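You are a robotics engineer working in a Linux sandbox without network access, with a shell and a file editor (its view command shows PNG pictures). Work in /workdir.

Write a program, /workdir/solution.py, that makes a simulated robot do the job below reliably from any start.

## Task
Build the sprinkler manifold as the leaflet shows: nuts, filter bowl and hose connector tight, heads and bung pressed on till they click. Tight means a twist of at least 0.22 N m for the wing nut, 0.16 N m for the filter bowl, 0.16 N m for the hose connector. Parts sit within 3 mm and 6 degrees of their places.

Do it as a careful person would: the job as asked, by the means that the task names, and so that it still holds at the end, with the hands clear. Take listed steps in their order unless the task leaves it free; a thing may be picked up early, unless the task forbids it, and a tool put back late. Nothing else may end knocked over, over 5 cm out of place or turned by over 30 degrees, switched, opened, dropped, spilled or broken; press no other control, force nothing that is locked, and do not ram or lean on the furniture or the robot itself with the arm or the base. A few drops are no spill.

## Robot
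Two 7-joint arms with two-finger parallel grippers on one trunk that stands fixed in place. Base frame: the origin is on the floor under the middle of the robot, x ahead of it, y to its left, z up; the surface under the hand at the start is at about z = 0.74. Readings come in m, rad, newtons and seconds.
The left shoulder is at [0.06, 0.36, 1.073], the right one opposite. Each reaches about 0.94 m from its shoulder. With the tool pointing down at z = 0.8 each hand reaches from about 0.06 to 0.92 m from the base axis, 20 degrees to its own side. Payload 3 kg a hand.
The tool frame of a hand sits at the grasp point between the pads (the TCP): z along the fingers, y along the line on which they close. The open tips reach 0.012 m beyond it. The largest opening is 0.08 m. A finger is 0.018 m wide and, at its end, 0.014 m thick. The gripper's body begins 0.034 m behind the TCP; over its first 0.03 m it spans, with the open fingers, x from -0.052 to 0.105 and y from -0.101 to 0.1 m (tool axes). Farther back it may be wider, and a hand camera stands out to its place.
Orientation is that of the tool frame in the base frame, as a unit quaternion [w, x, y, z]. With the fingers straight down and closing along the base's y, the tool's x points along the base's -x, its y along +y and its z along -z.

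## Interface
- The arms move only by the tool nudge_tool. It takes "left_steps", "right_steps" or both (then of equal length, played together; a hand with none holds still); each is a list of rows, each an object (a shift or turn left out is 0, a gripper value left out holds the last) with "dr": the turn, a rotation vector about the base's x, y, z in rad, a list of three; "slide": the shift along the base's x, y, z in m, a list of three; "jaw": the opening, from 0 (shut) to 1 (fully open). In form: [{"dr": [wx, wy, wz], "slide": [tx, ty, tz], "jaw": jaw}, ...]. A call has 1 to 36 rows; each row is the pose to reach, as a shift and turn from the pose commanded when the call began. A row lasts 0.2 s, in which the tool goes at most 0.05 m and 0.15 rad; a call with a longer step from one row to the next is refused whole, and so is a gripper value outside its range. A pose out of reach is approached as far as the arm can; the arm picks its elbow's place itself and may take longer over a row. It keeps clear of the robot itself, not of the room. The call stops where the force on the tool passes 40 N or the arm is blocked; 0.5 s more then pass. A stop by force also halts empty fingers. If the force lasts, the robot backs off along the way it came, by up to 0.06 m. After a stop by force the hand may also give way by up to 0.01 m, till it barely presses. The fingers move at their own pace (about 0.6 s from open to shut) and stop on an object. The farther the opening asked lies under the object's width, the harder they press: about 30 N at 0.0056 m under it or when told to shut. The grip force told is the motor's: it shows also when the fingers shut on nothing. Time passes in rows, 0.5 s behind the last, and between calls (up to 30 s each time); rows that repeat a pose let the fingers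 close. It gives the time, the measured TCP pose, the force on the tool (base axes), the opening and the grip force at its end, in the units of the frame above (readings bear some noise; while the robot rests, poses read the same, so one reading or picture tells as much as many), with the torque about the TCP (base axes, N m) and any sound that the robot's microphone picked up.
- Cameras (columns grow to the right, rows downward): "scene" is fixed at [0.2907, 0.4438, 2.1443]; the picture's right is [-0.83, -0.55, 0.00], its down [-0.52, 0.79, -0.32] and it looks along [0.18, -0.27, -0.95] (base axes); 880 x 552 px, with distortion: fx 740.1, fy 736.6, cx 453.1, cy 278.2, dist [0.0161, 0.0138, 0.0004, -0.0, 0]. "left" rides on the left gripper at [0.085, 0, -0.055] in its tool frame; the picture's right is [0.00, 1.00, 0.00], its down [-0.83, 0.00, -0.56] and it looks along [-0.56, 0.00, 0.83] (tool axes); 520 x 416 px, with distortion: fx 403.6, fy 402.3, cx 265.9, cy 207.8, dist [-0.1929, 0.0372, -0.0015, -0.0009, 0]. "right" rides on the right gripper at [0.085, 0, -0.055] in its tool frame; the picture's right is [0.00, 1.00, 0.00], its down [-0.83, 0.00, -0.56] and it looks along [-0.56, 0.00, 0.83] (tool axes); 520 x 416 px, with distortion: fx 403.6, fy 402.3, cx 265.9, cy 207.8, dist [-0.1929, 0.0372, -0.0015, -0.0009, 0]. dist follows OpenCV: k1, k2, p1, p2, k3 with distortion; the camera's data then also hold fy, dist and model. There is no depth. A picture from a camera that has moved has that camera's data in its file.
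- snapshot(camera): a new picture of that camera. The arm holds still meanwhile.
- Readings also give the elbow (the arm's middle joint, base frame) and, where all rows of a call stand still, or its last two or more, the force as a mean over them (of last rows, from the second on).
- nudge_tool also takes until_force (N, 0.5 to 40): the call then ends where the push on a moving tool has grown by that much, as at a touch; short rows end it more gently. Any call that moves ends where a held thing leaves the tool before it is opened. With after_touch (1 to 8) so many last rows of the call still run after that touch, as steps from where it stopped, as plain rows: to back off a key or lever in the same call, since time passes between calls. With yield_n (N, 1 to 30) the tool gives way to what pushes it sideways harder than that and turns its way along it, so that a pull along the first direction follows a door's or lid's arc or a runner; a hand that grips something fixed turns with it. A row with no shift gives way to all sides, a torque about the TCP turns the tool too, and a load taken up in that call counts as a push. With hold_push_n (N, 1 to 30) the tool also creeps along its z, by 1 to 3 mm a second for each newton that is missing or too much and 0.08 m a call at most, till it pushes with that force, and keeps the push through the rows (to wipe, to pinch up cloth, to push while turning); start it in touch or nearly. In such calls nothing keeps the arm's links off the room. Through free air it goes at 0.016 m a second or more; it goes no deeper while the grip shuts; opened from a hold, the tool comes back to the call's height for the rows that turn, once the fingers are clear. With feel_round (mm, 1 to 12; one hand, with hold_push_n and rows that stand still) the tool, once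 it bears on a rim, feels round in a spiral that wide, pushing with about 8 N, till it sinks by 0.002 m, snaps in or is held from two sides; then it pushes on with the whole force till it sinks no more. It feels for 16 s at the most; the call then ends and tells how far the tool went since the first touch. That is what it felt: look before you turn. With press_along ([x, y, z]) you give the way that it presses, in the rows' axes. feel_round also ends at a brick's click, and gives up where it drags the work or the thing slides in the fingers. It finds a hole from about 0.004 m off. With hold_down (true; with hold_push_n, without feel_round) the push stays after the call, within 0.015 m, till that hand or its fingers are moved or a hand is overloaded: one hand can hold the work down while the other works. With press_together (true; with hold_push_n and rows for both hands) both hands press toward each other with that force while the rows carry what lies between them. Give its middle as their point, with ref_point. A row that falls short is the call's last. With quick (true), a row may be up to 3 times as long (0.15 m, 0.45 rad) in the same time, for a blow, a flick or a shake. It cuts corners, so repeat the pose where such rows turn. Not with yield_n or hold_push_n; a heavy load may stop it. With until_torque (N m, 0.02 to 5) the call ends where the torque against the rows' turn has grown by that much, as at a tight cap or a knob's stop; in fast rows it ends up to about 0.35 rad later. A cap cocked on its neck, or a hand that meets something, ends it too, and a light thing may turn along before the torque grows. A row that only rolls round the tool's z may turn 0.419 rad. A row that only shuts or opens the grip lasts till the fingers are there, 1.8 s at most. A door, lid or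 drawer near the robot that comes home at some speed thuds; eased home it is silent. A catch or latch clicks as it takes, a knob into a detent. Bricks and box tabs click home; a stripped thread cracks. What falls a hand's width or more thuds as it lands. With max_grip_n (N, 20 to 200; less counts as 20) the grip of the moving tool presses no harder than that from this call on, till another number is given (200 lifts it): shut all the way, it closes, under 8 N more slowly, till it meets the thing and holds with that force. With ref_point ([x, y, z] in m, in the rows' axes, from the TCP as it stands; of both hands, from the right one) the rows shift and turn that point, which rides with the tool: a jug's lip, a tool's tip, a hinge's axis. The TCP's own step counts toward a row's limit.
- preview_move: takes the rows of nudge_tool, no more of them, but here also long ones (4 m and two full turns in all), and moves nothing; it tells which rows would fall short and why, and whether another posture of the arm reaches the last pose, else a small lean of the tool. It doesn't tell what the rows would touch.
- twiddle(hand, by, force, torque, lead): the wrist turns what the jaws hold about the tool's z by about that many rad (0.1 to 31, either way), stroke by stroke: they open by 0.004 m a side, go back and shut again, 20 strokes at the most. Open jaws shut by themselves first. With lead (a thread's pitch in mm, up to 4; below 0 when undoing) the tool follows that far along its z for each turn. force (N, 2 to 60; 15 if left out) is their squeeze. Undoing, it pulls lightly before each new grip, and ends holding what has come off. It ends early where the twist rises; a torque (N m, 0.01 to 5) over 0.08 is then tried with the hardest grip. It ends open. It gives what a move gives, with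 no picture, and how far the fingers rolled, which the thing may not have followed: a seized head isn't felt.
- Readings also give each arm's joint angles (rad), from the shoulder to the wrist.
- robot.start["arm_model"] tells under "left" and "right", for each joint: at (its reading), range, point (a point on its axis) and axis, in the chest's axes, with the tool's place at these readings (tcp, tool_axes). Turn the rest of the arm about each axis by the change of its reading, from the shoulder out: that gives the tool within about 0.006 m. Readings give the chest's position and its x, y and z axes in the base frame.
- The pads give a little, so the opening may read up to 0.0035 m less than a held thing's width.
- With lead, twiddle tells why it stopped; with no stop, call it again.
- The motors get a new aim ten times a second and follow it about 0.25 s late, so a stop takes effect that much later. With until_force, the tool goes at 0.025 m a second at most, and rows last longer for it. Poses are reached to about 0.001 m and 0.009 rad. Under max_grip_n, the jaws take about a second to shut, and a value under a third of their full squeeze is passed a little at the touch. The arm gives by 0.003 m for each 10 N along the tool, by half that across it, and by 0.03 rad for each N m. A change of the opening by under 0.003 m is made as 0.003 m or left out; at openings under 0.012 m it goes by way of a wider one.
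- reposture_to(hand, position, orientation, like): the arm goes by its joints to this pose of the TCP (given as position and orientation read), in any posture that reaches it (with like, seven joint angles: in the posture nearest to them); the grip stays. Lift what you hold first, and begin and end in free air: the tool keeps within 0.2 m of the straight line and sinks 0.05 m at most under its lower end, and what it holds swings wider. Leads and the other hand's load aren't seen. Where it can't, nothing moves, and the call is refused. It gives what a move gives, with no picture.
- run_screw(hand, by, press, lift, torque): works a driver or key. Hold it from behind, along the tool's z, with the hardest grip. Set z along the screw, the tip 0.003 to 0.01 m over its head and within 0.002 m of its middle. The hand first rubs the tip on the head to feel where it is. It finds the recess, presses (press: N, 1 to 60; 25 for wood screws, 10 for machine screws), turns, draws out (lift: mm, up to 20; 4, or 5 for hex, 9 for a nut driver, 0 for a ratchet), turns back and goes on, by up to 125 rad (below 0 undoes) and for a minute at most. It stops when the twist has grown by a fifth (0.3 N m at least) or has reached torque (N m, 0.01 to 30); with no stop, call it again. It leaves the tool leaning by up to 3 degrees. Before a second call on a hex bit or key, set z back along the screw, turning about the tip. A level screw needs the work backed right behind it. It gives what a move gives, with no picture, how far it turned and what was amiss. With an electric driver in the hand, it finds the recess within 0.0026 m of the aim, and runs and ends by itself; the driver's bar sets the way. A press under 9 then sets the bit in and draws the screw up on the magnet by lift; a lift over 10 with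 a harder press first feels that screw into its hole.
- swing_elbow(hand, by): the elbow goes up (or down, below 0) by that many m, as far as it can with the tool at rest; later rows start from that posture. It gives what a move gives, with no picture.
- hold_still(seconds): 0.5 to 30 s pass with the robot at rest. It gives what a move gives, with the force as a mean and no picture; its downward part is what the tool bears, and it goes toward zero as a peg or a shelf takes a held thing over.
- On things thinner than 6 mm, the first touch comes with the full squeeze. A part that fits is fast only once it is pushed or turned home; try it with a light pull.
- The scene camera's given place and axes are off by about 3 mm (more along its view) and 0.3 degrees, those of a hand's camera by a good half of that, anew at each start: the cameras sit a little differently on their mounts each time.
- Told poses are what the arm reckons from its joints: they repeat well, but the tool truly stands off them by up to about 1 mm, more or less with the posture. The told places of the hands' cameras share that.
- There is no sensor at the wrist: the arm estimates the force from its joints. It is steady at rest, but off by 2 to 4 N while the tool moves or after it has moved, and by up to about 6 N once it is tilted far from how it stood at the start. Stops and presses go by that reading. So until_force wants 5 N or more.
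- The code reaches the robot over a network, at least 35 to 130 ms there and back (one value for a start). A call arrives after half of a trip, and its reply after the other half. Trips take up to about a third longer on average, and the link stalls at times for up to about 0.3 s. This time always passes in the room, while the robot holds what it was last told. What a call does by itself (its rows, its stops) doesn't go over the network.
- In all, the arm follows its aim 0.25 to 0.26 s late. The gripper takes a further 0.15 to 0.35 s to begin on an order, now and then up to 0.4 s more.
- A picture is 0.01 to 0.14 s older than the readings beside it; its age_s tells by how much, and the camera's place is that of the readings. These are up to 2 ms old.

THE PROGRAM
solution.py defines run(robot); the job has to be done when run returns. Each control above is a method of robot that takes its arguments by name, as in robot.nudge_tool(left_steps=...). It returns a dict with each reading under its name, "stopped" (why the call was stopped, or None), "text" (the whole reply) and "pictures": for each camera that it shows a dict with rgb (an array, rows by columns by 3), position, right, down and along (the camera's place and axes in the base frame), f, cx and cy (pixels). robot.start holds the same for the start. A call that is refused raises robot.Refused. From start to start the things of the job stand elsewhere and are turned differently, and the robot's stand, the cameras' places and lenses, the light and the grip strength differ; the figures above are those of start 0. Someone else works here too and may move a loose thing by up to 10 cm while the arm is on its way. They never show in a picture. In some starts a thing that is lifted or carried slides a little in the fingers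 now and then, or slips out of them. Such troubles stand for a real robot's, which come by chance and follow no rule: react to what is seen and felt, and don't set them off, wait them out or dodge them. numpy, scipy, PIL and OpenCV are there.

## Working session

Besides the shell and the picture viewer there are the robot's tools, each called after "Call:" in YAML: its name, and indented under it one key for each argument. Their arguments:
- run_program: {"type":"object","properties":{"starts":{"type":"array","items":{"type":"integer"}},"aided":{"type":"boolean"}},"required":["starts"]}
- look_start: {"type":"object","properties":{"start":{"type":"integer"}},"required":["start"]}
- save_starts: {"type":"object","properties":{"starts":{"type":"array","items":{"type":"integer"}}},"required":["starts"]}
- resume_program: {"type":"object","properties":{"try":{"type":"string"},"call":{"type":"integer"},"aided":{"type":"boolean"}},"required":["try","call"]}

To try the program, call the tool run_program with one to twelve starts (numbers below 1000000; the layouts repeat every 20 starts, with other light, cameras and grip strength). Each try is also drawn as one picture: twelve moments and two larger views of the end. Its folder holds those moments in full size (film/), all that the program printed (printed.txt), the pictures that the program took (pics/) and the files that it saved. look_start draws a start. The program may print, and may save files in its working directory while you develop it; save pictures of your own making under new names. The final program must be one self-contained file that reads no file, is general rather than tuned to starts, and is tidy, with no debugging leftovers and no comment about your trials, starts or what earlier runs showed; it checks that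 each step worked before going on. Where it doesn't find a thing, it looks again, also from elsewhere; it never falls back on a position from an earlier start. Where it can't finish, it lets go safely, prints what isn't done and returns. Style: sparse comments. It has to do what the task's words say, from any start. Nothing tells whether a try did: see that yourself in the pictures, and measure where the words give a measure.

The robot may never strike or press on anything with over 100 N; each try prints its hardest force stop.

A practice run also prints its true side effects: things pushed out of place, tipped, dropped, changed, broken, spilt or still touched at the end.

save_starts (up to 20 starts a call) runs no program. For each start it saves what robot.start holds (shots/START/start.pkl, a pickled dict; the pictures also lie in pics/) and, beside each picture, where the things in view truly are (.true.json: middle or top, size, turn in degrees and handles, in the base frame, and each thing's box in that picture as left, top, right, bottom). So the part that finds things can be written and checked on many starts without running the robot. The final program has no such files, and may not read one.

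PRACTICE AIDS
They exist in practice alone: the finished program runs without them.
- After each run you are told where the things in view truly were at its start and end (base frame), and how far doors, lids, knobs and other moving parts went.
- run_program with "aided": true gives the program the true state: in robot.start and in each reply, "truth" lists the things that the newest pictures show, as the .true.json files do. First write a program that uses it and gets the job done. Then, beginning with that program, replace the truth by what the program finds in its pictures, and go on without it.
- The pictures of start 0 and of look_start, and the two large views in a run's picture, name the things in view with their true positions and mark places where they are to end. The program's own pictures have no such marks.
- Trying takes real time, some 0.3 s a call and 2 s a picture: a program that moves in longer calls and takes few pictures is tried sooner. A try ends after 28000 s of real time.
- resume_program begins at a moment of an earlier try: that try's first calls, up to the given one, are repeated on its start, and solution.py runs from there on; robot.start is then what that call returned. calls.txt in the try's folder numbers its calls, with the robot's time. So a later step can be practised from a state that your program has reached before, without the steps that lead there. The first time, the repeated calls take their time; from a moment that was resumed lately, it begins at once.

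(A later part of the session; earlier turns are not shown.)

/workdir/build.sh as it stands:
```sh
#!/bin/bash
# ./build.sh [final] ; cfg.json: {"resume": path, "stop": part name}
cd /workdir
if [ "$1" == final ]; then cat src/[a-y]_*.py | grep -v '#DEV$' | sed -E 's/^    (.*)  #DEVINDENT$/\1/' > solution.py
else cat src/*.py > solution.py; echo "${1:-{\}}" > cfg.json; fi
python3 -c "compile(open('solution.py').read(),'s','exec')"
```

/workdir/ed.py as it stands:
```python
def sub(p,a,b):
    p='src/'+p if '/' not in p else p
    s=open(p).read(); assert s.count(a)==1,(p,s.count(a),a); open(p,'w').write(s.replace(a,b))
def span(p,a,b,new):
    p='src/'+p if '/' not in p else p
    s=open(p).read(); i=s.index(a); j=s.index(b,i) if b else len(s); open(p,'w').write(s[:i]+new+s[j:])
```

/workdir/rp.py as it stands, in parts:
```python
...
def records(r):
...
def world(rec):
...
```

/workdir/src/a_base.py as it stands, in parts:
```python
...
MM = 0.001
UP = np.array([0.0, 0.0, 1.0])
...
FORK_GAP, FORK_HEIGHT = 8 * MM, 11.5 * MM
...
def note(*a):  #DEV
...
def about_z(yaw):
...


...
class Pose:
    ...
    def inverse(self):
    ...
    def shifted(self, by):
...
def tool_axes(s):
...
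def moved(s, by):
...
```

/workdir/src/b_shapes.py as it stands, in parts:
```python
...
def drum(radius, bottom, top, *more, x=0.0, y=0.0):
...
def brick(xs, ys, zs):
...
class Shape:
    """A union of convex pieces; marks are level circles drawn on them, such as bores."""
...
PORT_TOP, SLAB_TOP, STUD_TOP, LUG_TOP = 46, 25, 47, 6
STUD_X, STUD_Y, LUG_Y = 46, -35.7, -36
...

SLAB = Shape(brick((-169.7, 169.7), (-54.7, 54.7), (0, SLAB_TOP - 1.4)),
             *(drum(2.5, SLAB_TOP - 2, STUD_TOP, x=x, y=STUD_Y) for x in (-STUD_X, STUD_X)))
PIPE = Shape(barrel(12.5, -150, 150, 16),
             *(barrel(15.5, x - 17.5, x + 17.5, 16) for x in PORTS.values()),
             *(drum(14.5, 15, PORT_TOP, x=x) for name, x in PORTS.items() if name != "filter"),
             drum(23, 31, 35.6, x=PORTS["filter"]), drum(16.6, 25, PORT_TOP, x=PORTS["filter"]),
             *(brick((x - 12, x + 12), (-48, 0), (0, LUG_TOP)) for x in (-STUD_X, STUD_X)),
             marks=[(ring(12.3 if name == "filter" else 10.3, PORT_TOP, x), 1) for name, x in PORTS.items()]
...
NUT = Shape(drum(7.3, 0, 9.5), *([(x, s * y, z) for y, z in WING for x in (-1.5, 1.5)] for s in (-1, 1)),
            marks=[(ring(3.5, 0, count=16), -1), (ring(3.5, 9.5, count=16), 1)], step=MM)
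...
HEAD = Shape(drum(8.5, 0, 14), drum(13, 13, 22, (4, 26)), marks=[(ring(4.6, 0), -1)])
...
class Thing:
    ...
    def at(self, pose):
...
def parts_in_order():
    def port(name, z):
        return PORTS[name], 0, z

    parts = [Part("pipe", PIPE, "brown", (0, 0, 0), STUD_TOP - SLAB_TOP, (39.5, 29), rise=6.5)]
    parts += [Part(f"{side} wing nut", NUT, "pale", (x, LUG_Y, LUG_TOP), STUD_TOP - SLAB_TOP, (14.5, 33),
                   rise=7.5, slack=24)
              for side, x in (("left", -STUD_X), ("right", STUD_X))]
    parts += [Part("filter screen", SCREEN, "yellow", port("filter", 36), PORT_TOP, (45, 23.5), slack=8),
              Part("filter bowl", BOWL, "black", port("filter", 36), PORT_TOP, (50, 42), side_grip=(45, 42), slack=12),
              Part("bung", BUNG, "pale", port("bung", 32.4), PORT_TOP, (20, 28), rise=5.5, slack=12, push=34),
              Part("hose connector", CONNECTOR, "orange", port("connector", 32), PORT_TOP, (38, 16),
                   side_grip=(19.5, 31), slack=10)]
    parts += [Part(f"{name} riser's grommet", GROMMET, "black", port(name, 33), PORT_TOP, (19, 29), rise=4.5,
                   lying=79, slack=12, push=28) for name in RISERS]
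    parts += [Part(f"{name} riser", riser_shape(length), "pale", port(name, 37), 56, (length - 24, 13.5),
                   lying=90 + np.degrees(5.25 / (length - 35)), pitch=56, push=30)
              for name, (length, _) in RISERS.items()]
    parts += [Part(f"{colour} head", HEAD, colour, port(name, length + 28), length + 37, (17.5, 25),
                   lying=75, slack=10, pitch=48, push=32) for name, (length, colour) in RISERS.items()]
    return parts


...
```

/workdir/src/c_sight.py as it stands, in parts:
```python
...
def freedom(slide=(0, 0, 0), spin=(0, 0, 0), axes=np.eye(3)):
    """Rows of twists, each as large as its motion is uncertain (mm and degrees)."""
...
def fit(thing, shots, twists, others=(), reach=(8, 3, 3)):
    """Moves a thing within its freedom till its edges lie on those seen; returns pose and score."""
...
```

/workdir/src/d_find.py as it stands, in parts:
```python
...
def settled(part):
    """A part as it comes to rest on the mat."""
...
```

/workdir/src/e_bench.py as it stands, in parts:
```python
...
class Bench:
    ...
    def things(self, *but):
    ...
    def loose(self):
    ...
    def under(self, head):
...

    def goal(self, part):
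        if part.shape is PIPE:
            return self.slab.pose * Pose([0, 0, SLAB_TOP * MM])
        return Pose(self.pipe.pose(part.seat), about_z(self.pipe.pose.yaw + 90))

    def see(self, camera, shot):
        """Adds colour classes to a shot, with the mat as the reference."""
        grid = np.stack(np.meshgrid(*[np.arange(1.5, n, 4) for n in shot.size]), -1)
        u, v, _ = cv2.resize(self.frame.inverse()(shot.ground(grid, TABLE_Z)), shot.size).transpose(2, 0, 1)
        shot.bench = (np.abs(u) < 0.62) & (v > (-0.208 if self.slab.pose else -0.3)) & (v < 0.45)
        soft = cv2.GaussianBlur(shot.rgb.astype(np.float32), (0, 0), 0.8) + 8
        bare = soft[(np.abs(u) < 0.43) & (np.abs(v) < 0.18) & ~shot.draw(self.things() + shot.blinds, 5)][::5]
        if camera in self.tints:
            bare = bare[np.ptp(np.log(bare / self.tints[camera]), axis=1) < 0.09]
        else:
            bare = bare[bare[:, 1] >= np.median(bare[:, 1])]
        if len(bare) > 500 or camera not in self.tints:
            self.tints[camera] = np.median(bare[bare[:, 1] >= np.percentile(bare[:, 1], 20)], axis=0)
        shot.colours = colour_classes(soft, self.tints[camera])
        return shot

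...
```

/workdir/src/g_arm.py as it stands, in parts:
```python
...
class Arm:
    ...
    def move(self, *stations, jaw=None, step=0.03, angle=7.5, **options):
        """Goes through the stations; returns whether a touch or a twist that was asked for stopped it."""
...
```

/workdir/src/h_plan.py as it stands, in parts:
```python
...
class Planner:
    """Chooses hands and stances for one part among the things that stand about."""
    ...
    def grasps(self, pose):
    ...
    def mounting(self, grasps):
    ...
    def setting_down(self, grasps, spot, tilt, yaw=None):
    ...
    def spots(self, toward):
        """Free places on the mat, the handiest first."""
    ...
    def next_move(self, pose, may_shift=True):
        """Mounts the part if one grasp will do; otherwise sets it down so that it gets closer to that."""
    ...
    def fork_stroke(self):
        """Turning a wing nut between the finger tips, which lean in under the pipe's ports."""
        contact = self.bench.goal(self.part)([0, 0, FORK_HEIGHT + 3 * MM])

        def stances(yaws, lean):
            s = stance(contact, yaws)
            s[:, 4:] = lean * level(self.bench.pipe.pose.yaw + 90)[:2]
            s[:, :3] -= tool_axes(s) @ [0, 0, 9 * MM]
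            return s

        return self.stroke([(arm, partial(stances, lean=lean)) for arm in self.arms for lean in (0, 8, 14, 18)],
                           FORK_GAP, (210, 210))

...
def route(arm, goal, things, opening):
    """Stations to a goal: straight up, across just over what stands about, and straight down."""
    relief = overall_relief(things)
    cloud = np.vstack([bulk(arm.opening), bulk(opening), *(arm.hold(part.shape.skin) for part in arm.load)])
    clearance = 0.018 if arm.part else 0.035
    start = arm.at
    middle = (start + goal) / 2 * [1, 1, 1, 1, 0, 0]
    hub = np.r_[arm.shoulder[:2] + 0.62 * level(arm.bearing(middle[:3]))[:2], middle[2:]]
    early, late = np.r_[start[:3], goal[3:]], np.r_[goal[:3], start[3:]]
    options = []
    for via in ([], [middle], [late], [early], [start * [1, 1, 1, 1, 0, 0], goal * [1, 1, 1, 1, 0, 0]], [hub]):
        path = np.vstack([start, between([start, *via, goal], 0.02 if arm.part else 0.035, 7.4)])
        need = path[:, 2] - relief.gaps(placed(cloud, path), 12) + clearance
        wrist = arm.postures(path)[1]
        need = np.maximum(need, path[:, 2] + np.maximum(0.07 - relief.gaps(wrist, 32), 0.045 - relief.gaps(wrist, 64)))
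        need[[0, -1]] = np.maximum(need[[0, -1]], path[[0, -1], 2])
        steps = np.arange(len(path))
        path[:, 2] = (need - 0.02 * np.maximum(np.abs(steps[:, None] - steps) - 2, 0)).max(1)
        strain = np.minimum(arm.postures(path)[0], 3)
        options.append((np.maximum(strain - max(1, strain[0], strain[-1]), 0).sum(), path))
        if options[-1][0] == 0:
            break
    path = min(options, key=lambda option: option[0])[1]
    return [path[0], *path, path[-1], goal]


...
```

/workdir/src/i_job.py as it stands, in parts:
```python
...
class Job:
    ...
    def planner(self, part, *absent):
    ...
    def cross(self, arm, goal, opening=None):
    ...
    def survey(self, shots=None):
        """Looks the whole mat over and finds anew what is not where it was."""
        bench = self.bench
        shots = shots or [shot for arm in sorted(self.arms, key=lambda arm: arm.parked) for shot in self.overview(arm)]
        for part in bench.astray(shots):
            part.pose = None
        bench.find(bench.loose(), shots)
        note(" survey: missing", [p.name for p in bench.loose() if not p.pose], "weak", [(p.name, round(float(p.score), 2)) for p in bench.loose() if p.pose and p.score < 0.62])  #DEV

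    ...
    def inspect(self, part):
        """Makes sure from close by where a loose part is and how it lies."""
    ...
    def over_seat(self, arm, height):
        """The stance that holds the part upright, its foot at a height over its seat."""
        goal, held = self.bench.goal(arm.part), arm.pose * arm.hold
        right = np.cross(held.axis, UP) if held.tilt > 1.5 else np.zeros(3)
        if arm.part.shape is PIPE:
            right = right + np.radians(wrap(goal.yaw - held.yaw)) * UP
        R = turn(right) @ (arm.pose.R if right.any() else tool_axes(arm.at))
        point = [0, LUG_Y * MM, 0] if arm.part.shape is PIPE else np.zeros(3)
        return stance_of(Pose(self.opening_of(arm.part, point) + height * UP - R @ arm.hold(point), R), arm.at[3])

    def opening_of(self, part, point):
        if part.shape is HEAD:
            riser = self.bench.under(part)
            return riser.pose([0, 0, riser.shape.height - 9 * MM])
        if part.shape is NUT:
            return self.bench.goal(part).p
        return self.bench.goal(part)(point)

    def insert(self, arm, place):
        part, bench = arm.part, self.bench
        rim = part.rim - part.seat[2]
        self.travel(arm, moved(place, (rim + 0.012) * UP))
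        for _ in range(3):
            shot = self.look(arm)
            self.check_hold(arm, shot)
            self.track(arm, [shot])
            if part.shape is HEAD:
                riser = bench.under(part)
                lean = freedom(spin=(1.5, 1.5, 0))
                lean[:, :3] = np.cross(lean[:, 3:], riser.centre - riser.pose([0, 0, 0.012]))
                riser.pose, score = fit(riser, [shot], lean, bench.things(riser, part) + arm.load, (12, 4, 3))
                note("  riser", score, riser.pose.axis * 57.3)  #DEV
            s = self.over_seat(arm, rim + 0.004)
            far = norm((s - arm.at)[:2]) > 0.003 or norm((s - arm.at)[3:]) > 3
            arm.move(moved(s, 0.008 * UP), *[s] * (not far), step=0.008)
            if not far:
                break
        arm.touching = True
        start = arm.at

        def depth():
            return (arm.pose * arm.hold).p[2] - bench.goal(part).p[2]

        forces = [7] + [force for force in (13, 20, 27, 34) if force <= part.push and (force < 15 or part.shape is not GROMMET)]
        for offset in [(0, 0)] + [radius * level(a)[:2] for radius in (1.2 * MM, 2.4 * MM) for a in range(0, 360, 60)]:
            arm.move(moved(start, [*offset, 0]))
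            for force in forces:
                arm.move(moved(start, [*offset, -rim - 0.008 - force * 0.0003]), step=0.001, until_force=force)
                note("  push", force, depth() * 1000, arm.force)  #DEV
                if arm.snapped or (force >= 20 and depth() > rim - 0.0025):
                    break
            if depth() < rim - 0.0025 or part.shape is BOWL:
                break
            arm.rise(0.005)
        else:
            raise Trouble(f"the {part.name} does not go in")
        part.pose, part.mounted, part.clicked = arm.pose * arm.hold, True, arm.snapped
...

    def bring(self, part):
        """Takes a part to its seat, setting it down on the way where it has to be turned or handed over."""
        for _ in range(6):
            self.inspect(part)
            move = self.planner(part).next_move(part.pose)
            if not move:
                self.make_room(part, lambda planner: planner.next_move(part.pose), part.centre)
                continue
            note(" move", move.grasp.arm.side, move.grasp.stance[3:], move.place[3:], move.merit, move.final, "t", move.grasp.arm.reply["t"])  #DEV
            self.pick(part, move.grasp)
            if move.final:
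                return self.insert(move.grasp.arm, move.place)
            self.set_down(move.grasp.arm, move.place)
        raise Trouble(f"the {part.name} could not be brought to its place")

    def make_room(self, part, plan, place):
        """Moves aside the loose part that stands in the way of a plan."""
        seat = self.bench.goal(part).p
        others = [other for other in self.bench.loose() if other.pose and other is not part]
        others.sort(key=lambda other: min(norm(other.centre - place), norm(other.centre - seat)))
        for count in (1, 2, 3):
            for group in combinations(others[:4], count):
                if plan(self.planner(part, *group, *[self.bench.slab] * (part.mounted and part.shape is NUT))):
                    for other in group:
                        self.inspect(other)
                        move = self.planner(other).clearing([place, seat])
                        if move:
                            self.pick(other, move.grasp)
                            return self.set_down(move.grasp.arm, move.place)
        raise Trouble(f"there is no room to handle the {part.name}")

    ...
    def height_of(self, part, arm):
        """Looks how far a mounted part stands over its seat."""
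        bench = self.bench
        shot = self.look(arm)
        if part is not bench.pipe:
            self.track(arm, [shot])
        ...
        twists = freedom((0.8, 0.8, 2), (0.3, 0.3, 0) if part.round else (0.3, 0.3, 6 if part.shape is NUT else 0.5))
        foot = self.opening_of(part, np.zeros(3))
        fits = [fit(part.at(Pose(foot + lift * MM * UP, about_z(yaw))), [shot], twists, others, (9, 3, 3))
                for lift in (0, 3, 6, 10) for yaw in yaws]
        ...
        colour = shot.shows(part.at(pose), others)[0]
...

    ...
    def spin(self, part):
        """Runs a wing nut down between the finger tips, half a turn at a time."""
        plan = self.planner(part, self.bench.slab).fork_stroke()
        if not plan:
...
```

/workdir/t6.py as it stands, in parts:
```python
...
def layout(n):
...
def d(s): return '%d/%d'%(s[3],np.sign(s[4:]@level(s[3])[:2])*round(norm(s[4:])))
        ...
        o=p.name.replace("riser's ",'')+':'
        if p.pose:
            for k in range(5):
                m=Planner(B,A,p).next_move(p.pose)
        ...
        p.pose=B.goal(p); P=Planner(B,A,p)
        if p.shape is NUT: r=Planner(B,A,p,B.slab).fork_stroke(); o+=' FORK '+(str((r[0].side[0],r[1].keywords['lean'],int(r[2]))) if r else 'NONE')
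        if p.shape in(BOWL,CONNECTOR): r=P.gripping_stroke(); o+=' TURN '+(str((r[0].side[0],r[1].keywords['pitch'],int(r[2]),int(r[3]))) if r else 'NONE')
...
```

```bash
cd /workdir && cat > t10.py <<'EOF'
from t6 import *
for n in (0,9,3):
    B,A=layout(n); B.pipe.pose=B.goal(B.pipe); p=B.parts[1]
    print(n,[(q.name[:12],(B.frame.inverse()(q.centre)*1000).round()[:2].tolist(),round(q.pose.yaw)) for q in B.parts[1:7] if q.pose])
    P=Planner(B,A,p); G=P.grasps(p.pose)
    print([(g.arm.side[0],d(g.stance),round(float(g.merit),1)) for g in G])
EOF
./py t10.py
```

```text
0 [('left wing nu', [-294.0, -143.0], -215), ('right wing n', [-356.0, -158.0], -143), ('filter scree', [-222.0, -181.0], 4), ('filter bowl', [-372.0, -27.0], -179), ('bung', [-370.0, 129.0], 54), ('hose connect', [-359.0, 42.0], 78)]
[]
9 [('left wing nu', [-274.0, -47.0], -85), ('right wing n', [-265.0, 4.0], -113), ('filter scree', [-294.0, -194.0], -219), ('filter bowl', [-222.0, -158.0], 27), ('bung', [-373.0, -154.0], -207), ('hose connect', [-403.0, -13.0], -242)]
[]
3 [('left wing nu', [-247.0, -100.0], -259), ('right wing n', [-295.0, -188.0], -21), ('filter scree', [-323.0, -70.0], -268), ('filter bowl', [-418.0, 16.0], -138), ('bung', [-203.0, -126.0], -119), ('hose connect', [-363.0, -151.0], 47)]
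[('l', '-79/-10', 3.0), ('l', '-79/-20', 3.1), ('l', '101/-20', 1.8), ('l', '-79/-30', 2.9), ('l', '-79/-38', 1.5), ('l', '-79/-42', -1.9), ('r', '101/0', 3.4), ('r', '101/10', 3.8), ('r', '101/20', 2.9)]
```

```bash
cd /workdir && ./py - <<'EOF'
from ed import *
sub('i_job.py','''        for _ in range(6):
            self.inspect(part)
''','''        self.choose(part)
        for _ in range(6):
            self.inspect(part)
''')
sub('i_job.py','''    def bring(self, part):''','''    def choose(self, part):
        """Among parts that are alike, gives this one the place of the handiest."""
        kin = [other for other in self.bench.loose() if other.pose and other.shape is part.shape and other.colour == part.colour]
        if len(kin) > 1:
            moves = [self.planner(other).next_move(other.pose, False) for other in kin]
            kin = [kin[np.argmax([move.merit if move else -np.inf for move in moves])]]
        for other in kin:
            part.pose, other.pose = other.pose, part.pose

    def bring(self, part):''')
sub('h_plan.py',"""for arm in self.arms for lean in (0, 8, 14, 18)],
                           FORK_GAP, (210, 210))""","""for arm in self.arms for lean in leans], FORK_GAP, (210, 210))""")
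sub('h_plan.py',"""
        def stances(yaws, lean):""","""        leans = (8, 18, 24) if self.part.seat[0] < 0 else (18, 24)

        def stances(yaws, lean):""")
sub('i_job.py',"self.planner(part, self.bench.slab).fork_stroke()","self.planner(part, self.bench.slab, self.bench.pipe).fork_stroke()")
sub('i_job.py',"*[self.bench.slab] * (part","*[self.bench.slab, self.bench.pipe] * (part")
sub('./t6.py',"Planner(B,A,p,B.slab)","Planner(B,A,p,B.slab,B.pipe)")
sub('./t6.py',"        if p.pose:\n","        J=object.__new__(Job); J.bench,J.arms=B,A; J.choose(p); p.mounted=True\n        if p.pose:\n")
sub('i_job.py',"""round(float(p.score), 2)) for p in bench.loose() if p.pose and p.score < 0.62]""","""round(float(p.score), 2)) for p in bench.loose() if p.pose and getattr(p, "score", 1) < 0.62]""")
EOF
./build.sh '{"stop":"filter screen","resume":"/workdir/runs/027_start3/cp_47.pkl"}'
```

```text
(no output)
```

Call:
resume_program:
  try: "027_start3"
  call: 47

```text
start 3: the program crashed; ended at 222 s after 68 calls; force stops 0; side effects: none; picture: runs/028_start3/film.png
truly, at the start (base frame, m): manifold pipe middle [0.5, 0.001, 0.775], turned -95.0 degrees; rubber grommet middle [0.45, -0.403, 0.763], turned -4.0 degrees; long riser middle [0.655, -0.308, 0.818], turned -95.0 degrees; rubber grommet middle [0.427, -0.283, 0.763], turned -141.0 degrees; short riser middle [0.609, -0.33, 0.792], turned -18.0 degrees; rubber grommet middle [0.519, -0.45, 0.763], turned -9.0 degrees; medium riser middle [0.661, -0.249, 0.808], turned -95.0 degrees; filter screen middle [0.604, 0.317, 0.779], turned 92.0 degrees; wing nut middle [0.568, 0.244, 0.759], turned -169.0 degrees; wing nut middle [0.484, 0.299, 0.759], turned 69.0 degrees; red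 sprinkler head middle [0.595, -0.376, 0.765], turned 173.0 degrees; green sprinkler head middle [0.423, -0.357, 0.765], turned -102.0 degrees; blue sprinkler head middle [0.701, -0.443, 0.765], turned -123.0 degrees; filter bowl middle [0.698, 0.404, 0.773], turned -138.0 degrees; hose connector middle [0.527, 0.364, 0.768], turned 47.0 degrees; flushing bung middle [0.538, 0.202, 0.765], turned -119.0 degrees
truly, at the end (base frame, m): manifold pipe middle [0.635, -0.011, 0.8], turned -95.0 degrees; rubber grommet middle [0.45, -0.403, 0.763], turned -4.0 degrees; long riser middle [0.655, -0.308, 0.818], turned -95.0 degrees; rubber grommet middle [0.427, -0.283, 0.763], turned -141.0 degrees; short riser middle [0.609, -0.33, 0.792], turned -18.0 degrees; rubber grommet middle [0.519, -0.45, 0.763], turned -9.0 degrees; medium riser middle [0.661, -0.249, 0.808], turned -95.0 degrees; filter screen middle [0.604, 0.317, 0.779], turned 92.0 degrees; wing nut middle [0.568, 0.244, 0.759], turned -169.0 degrees; wing nut middle [0.615, 0.037, 0.798], turned -90.0 degrees; red sprinkler head middle [0.595, -0.376, 0.765], turned 173.0 degrees; green sprinkler head middle [0.423, -0.357, 0.765], turned -102.0 degrees; blue sprinkler head middle [0.701, -0.443, 0.765], turned -123.0 degrees; filter bowl middle [0.698, 0.404, 0.773], turned -138.0 degrees; flushing bung middle [0.538, 0.202, 0.765], turned -119.0 degrees; mounting slab middle [0.647, -0.012, 0.775], turned -95.0 degrees
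Traceback (most recent call last):
  File "solution.py", line 1756, in run
    if not job.mount(part):
           ~~~~~~~~~^^^^^^
  File "solution.py", line 1737, in mount
    self.fasten(part, arm)
    ~~~~~~~~~~~^^^^^^^^^^^
  File "solution.py", line 1695, in fasten
    arm = self.spin(part)
  File "solution.py", line 1656, in spin
    self.travel(arm, moved(stances(middle), 0.035 * UP), 0.04)
                           ~~~~~~~^^^^^^^^
  File "solution.py", line 1204, in stances
    s[:, 4:] = lean * level(self.bench.pipe.pose.yaw + 90)[:2]
    ~^^^^^^^
IndexError: too many indices for array: array is 1-dimensional, but 2 were indexed
```

```bash
cd /workdir && cat $(ls -d runs/* | tail -1)/log.txt | cut -c1-200 | head -120
```

```text
== left wing nut call 47 t 101.4 cpu 0
[50][52] inspect left wing nut [(0.73, 90, -20, [-295.0, -191.0, 7.0])]
 move left [-20.47 -28.11  10.49] [-120.    -17.99  -31.17] 4.48 False t 76.2
[55]  hover 0.64 [0.67 1.  ] [ 0.95 -0.17  0.  ]
[59]  picked 0.64 32.4 [0.31 0.42 0.47]
  set down True -0.0
[66][68] inspect left wing nut [(0.74, 0, 60, [-66.0, -150.0, 9.0])]
 move right [59.75  0.    0.  ] [0. 0. 0.] 7.56 True t 119.2
[71]  hover 0.72 [0.49 1.  ] [-0.53 -0.01  0.  ]
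[75]  picked 0.72 32.4 [0.29 0.23 0.01]
[77]  hold 0.82 [ 0.46 -0.46  0.3 ] 0.81 [ 0.57 -0.45  0.24] 0.01 [0.43 0.84]
  push 7 16.04 [-0.2  0.8  1. ]
  push 7 15.94 [-1.3  1.7 -0.2]
  push 7 15.94 [-1.1  0.7  0.8]
  push 7 15.85 [-1.   0.9  1.5]
  push 7 16.14 [-0.9  0.9  1.3]
  push 7 14.84 [-0.9 -0.1  0.2]
  push 7 15.94 [0.1 2.1 2.9]
  push 7 15.74 [-1.3  1.9  0.9]
  push 7 15.84 [-1.   0.7  0.7]
  push 7 15.74 [-0.9  0.3 -0.3]
  push 7 16.04 [0.2 0.5 0. ]
  push 7 6.14 [-0.5  1.1  1.5]
 spin right {'lean': 8} 155.0 -55.0
```

```bash
cd /workdir && ./py rp.py 028 77,75 "left wing nut" 130 ro
```

```text
(no output)
```

View /workdir/v/a.png

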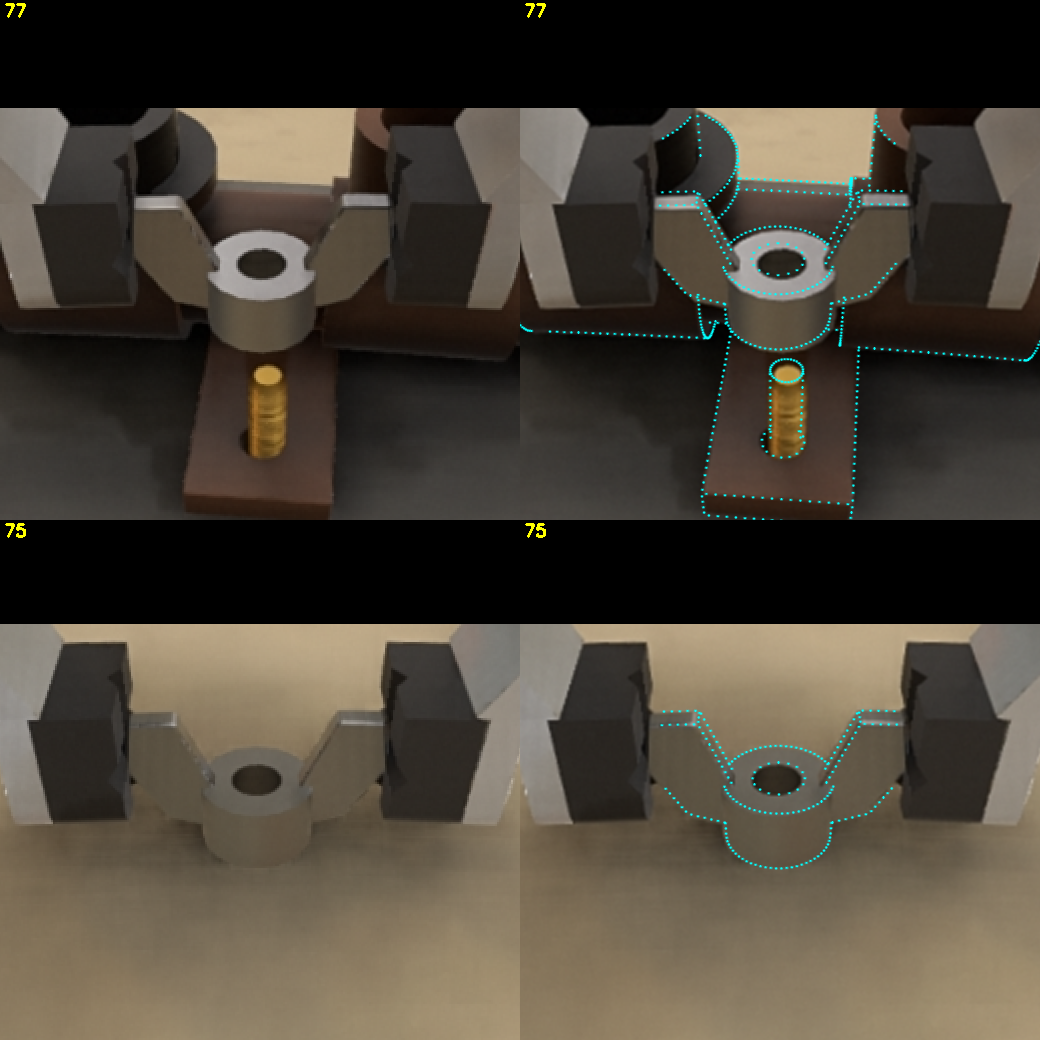

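```bash
cd /workdir && ./py - <<'EOF'
from ed import *
sub('h_plan.py',"s[:, 4:] = lean","s[..., 4:] = lean")
sub('h_plan.py',"s[:, :3] -= tool_axes(s) @ [0, 0, 9 * MM]","s[..., :3] -= tool_axes(s) @ [0, 0, 9 * MM]")
sub('b_shapes.py',"""SLAB = Shape(brick((-169.7, 169.7), (-54.7, 54.7), (0, SLAB_TOP - 1.4)),
             *(drum(2.5, SLAB_TOP - 2, STUD_TOP, x=x, y=STUD_Y) for x in (-STUD_X, STUD_X)))""","""STUD = Shape(drum(2.9, -8, 15, (2.1, 16)), step=0.5 * MM)
SLAB = Shape(brick((-169.7, 169.7), (-54.7, 54.7), (0, SLAB_TOP - 1.4)),
             *(STUD.corners / MM + (x, STUD_Y, SLAB_TOP + LUG_TOP) for x in (-STUD_X, STUD_X)))""")
sub('b_shapes.py',"(x, LUG_Y, LUG_TOP), STUD_TOP","(x, STUD_Y, LUG_TOP), STUD_TOP")
span('e_bench.py',"    def goal(self","    def see(",'''    def goal(self, part):
        base = self.slab.pose * Pose([0, 0, SLAB_TOP * MM])
        if part.shape is PIPE:
            return base
        if part.shape is HEAD and self.under(part).mounted:
            foot = self.under(part).pose(part.seat - self.under(part).seat)
        else:
            foot = (base if part.shape is NUT else self.pipe.pose)(part.seat)
        return Pose(foot, about_z(base.yaw + 90))

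''')
sub('i_job.py',"self.opening_of(arm.part, point) + height","goal(point) + height")
span('i_job.py',"    def opening_of(","    def insert(",'''    def sight(self, part, shot, load):
        """Looks closely at the stud or the riser that a part goes onto."""
        bench = self.bench
        if part.shape is NUT:
            stud = Thing("stud", STUD, bench.goal(part))
            pose, score = fit(stud, [shot], freedom((0.7, 0.7, 0)), bench.things(bench.slab, part) + load)
            note("  stud", score, (pose.p - stud.pose.p) * 1000)  #DEV
            bench.slab.pose = bench.slab.pose.shifted((pose.p - stud.pose.p) * (score > 0.4))
        elif part.shape is HEAD:
            riser = bench.under(part)
            lean = freedom(spin=(1.5, 1.5, 0))
            lean[:, :3] = np.cross(lean[:, 3:], riser.centre - riser.pose([0, 0, 0.012]))
            pose, score = fit(riser, [shot], lean, bench.things(riser, part) + load, (12, 4, 3))
            note("  riser", score, pose.axis * 57.3)  #DEV
            riser.pose = pose if score > 0.3 else riser.pose

''')
span('i_job.py',"            if part.shape is HEAD:\n                riser = bench.under(part)","            s = self.over_seat","            self.sight(part, shot, arm.load)\n")
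sub('i_job.py',"""            arm.move(moved(s, 0.008 * UP), *[s] * (not far), step=0.008)""","""            arm.move(moved(s, 0.008 * UP), *[s] * (not far), step=0.004)""")
sub('i_job.py',"""        start = arm.at

        def depth""","""        note("  lag", (arm.pose.p - s[:3]) * 1000)  #DEV
        start, arm.at[:2] = s, arm.pose.p[:2]

        def depth""")
sub('i_job.py',"""depth() * 1000, arm.force)""","""depth() * 1000, (arm.pose.p - start[:3])[:2] * 1000, np.array(offset) * 1000, arm.force)""")
sub('i_job.py',"""        foot = self.opening_of(part, np.zeros(3))
""","""        foot = goal.p
""")
EOF
./build.sh '{"stop":"filter screen","resume":"/workdir/runs/027_start3/cp_47.pkl"}'; cat > last.sh <<'EOF'
#!/bin/bash
# ./last.sh [run] : log of the newest (or given) run
cd /workdir; d=$(ls -d runs/$1* | tail -1); echo $d $(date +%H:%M); cut -c1-${W:-170} $d/log.txt
EOF
chmod +x last.sh
```

```text
(no output)
```

Call:
resume_program:
  try: "027_start3"
  call: 47

```text
start 3: the program ran to its end; ended at 475 s after 176 calls; force stops 0; side effects: none; picture: runs/029_start3/film.png
truly, at the start (base frame, m): manifold pipe middle [0.5, 0.001, 0.775], turned -95.0 degrees; rubber grommet middle [0.45, -0.403, 0.763], turned -4.0 degrees; long riser middle [0.655, -0.308, 0.818], turned -95.0 degrees; rubber grommet middle [0.427, -0.283, 0.763], turned -141.0 degrees; short riser middle [0.609, -0.33, 0.792], turned -18.0 degrees; rubber grommet middle [0.519, -0.45, 0.763], turned -9.0 degrees; medium riser middle [0.661, -0.249, 0.808], turned -95.0 degrees; filter screen middle [0.604, 0.317, 0.779], turned 92.0 degrees; wing nut middle [0.568, 0.244, 0.759], turned -169.0 degrees; wing nut middle [0.484, 0.299, 0.759], turned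 69.0 degrees; red sprinkler head middle [0.595, -0.376, 0.765], turned 173.0 degrees; green sprinkler head middle [0.423, -0.357, 0.765], turned -102.0 degrees; blue sprinkler head middle [0.701, -0.443, 0.765], turned -123.0 degrees; filter bowl middle [0.698, 0.404, 0.773], turned -138.0 degrees; hose connector middle [0.527, 0.364, 0.768], turned 47.0 degrees; flushing bung middle [0.538, 0.202, 0.765], turned -119.0 degrees
truly, at the end (base frame, m): manifold pipe middle [0.635, -0.011, 0.8], turned -95.0 degrees; rubber grommet middle [0.45, -0.403, 0.763], turned -4.0 degrees; long riser middle [0.655, -0.308, 0.818], turned -95.0 degrees; rubber grommet middle [0.427, -0.283, 0.763], turned -141.0 degrees; short riser middle [0.609, -0.33, 0.792], turned -18.0 degrees; rubber grommet middle [0.519, -0.45, 0.763], turned -9.0 degrees; medium riser middle [0.661, -0.249, 0.808], turned -95.0 degrees; filter screen middle [0.604, 0.317, 0.779], turned 92.0 degrees; wing nut middle [0.529, 0.063, 0.761], turned -5.0 degrees; wing nut middle [0.615, 0.037, 0.792], turned -120.0 degrees; red sprinkler head middle [0.595, -0.376, 0.765], turned 173.0 degrees; green sprinkler head middle [0.423, -0.357, 0.765], turned -102.0 degrees; blue sprinkler head middle [0.701, -0.443, 0.765], turned -123.0 degrees; filter bowl middle [0.698, 0.404, 0.773], turned -138.0 degrees; hose connector middle [0.527, 0.364, 0.768], turned 47.0 degrees; flushing bung middle [0.538, 0.202, 0.765], turned -119.0 degrees
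the right wing nut is not in the grip (1.9 mm)
there is no room to handle the right wing nut
there is no room to handle the right wing nut
there is no room to handle the right wing nut
there is no room to handle the right wing nut
there is no room to handle the right wing nut
not done: ['right wing nut', 'filter screen', 'filter bowl', 'bung', 'hose connector', "short riser's grommet", "medium riser's grommet", "long riser's grommet", 'short riser', 'medium riser', 'long riser', 'green head', 'blue head', 'red head']
```

```bash
cd /workdir && ./last.sh | head -130
```

```text
runs/029_start3 21:24
== left wing nut call 47 t 101.4 cpu 0
[50][52] inspect left wing nut [(0.74, 89, -20, [-296.0, -191.0, 7.0])]
 move left [-19.89 -28.21  10.21] [-120.    -17.63  -30.54] 4.52 False t 76.2
[55]  hover 0.62 [0.65 1.  ] [ 0.68 -0.37  0.  ]
[59]  picked 0.62 32.4 [ 0.35  0.37 -0.39]
  set down True 0.37
[66][68] inspect left wing nut [(0.75, 0, 61, [-67.0, -149.0, 9.0])]
 move right [61.05  0.    0.  ] [0. 0. 0.] 7.56 True t 119.2
[71]  hover 0.71 [0.56 1.  ] [-0.4  -0.18  0.  ]
[75]  picked 0.71 32.6 [ 0.59  0.35 -0.29]
[77]  hold 0.85 [ 0.37 -0.23  0.19] 0.85 [ 0.6  -0.23  0.03] 0.13 [0.42 0.84]
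  stud 0.85 [-0.85 -0.33  0.  ]
  lag [ 0.11  0.4  -0.09]
  push 7 6.12 [-0.99  0.  ] [0 0] [-1.4 -0.7  0.2]
 spin right {'lean': 8} 155.0 -55.0
[85]  seen 0.82 0.46 [0.16 0.22 5.17] -0.24 t 182.6
  fork 89.76 4.09 -55.0 False 0.12 [-0.3 -0.4  1.1]
  fork 138.0 3.99 -55.0 False 0.06 [0.  0.3 0.6]
  fork 138.0 3.59 -55.0 False -0.01 [-0.2  2.   0.8]
  fork 138.0 2.79 -55.0 False 0.05 [-1.8  1.   1.4]
  fork 138.0 2.19 -55.0 False 0.03 [-1.   1.2  1.6]
  fork 138.0 1.79 -55.0 False -0.01 [-1.9 -0.5  1.4]
  fork 138.0 1.29 -55.0 False 0.08 [-0.2  1.5  1.3]
  fork 138.0 0.89 -55.0 False 0.03 [-0.4  0.7  0.2]
  fork 138.0 0.39 -55.0 False 0.03 [-0.6  1.1  1.2]
  fork 138.0 -0.21 -55.0 False -0.05 [0.5 0.1 2.1]
  fork 138.0 -0.51 -55.0 False -0.06 [-0.6  1.3  0.2]
  fork 138.0 -1.21 -55.0 False 0.03 [-0.7  0.6  1.2]
  fork 138.0 -1.71 60.02 True 0.02 [-2.5  1.7  0.4]
  fork 138.0 -1.71 49.79 True -0.25 [ 1.9 -0.5  1.8]
[169]  seen 0.74 0.39 [-0.36 -0.41 -0.1 ] -209.17 t 363.6
== right wing nut call 169 t 363.6 cpu 6
[172][174] inspect right wing nut [(0.8, 90, -259, [-248.0, -103.0, 7.0])]
 move right [101.34  -1.97   9.8 ] [174.83  -9.98   0.9 ] 2.89 False t 371.2
[176]  hover 0.65 [0.37 1.  ] [ 0.52 -0.45  0.  ]
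[180]  picked 0.65 32.4 [ 0.65 -0.11  0.2 ]
  set down True -0.05
[186][188] inspect right wing nut [(0.79, 90, -184, [-62.0, -147.0, 7.0])]
 move right [-4.    9.98 -0.7 ] [150.    48.45 -27.97] 3.4 False t 402.9
[190]  hover 0.7 [0.78 1.  ] [-0.17 -0.31  0.  ]
!! the right wing nut is not in the grip (1.9 mm) call 194
[199][201] inspect right wing nut [(0.77, 0, 86, [-64.0, -125.0, 9.0])]
!! there is no room to handle the right wing nut call 201
[204][206] inspect right wing nut [(0.74, 0, 86, [-64.0, -125.0, 9.0])]
!! there is no room to handle the right wing nut call 206
[209][211] inspect right wing nut [(0.76, 0, 86, [-64.0, -125.0, 9.0])]
!! there is no room to handle the right wing nut call 211
[214][216] inspect right wing nut [(0.76, 0, 86, [-64.0, -125.0, 9.0])]
!! there is no room to handle the right wing nut call 216
[219][221] inspect right wing nut [(0.75, 0, 86, [-64.0, -125.0, 9.0])]
!! there is no room to handle the right wing nut call 221
```

```bash
cd /workdir && ./py rp.py 029 180,190,199 "right wing nut" 100 ro; cat > t10.py <<'EOF'
from rp import *
from t6 import d
R=records('029'); B,A,arm,shot=world(R[206]); p=B.parts[2]
print(p.pose.R,p.pose.tilt)
P=Planner(B,A,p); G=P.grasps(p.pose)
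print([(g.arm.side[0],d(g.stance),round(float(g.merit),1)) for g in G]); print(P.mounting(G))
B,A,arm,shot=world(R[176]); p=B.parts[2]
P=Planner(B,A,p); G=P.grasps(p.pose)
print([(g.arm.side[0],d(g.stance),round(float(g.merit),1)) for g in G]); 
for sp in P.spots(B.goal(p).p)[:8]:
    m=P.setting_down(G,sp,0); print(B.frame.inverse()(sp).round(3), m and (m.grasp.arm.side,d(m.grasp.stance),d(m.place),m.merit), m and (lambda f:f and f.merit)(P.next_move(settled(p.at(m.landing)).pose,False)))
EOF
./py t10.py; sed -n 188,196p runs/029_start3/calls.txt
```

```text
[[ 0.07653817 -0.99706665  0.        ]
 [ 0.99706665  0.07653817  0.        ]
 [ 0.          0.          1.        ]] 0.0
[]
None
[('l', '-78/-10', 3.0), ('l', '-78/-20', 3.1), ('l', '101/-20', 1.8), ('l', '-78/-30', 2.9), ('l', '-78/-38', 1.5), ('l', '-78/-42', 0.6), ('r', '101/0', 3.4), ('r', '101/10', 3.8), ('r', '101/20', 2.9)]
[ 0.06  -0.125  0.   ] None None
[ 0.    -0.125  0.   ] None None
[ 0.12  -0.125  0.   ] None None
[ 0.06  -0.152  0.   ] None None
[-0.    -0.152  0.   ] None None
[ 0.12  -0.152  0.   ] None None
[-0.06  -0.125  0.   ] None None
[-0.06  -0.152  0.   ] None None
188 403.0 s snapshot
189 407.9 s nudge_tool
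190 408.0 s snapshot
191 408.9 s nudge_tool
192 411.3 s nudge_tool
193 413.2 s nudge_tool
194 414.6 s nudge_tool
195 416.5 s nudge_tool
196 417.5 s nudge_tool
```

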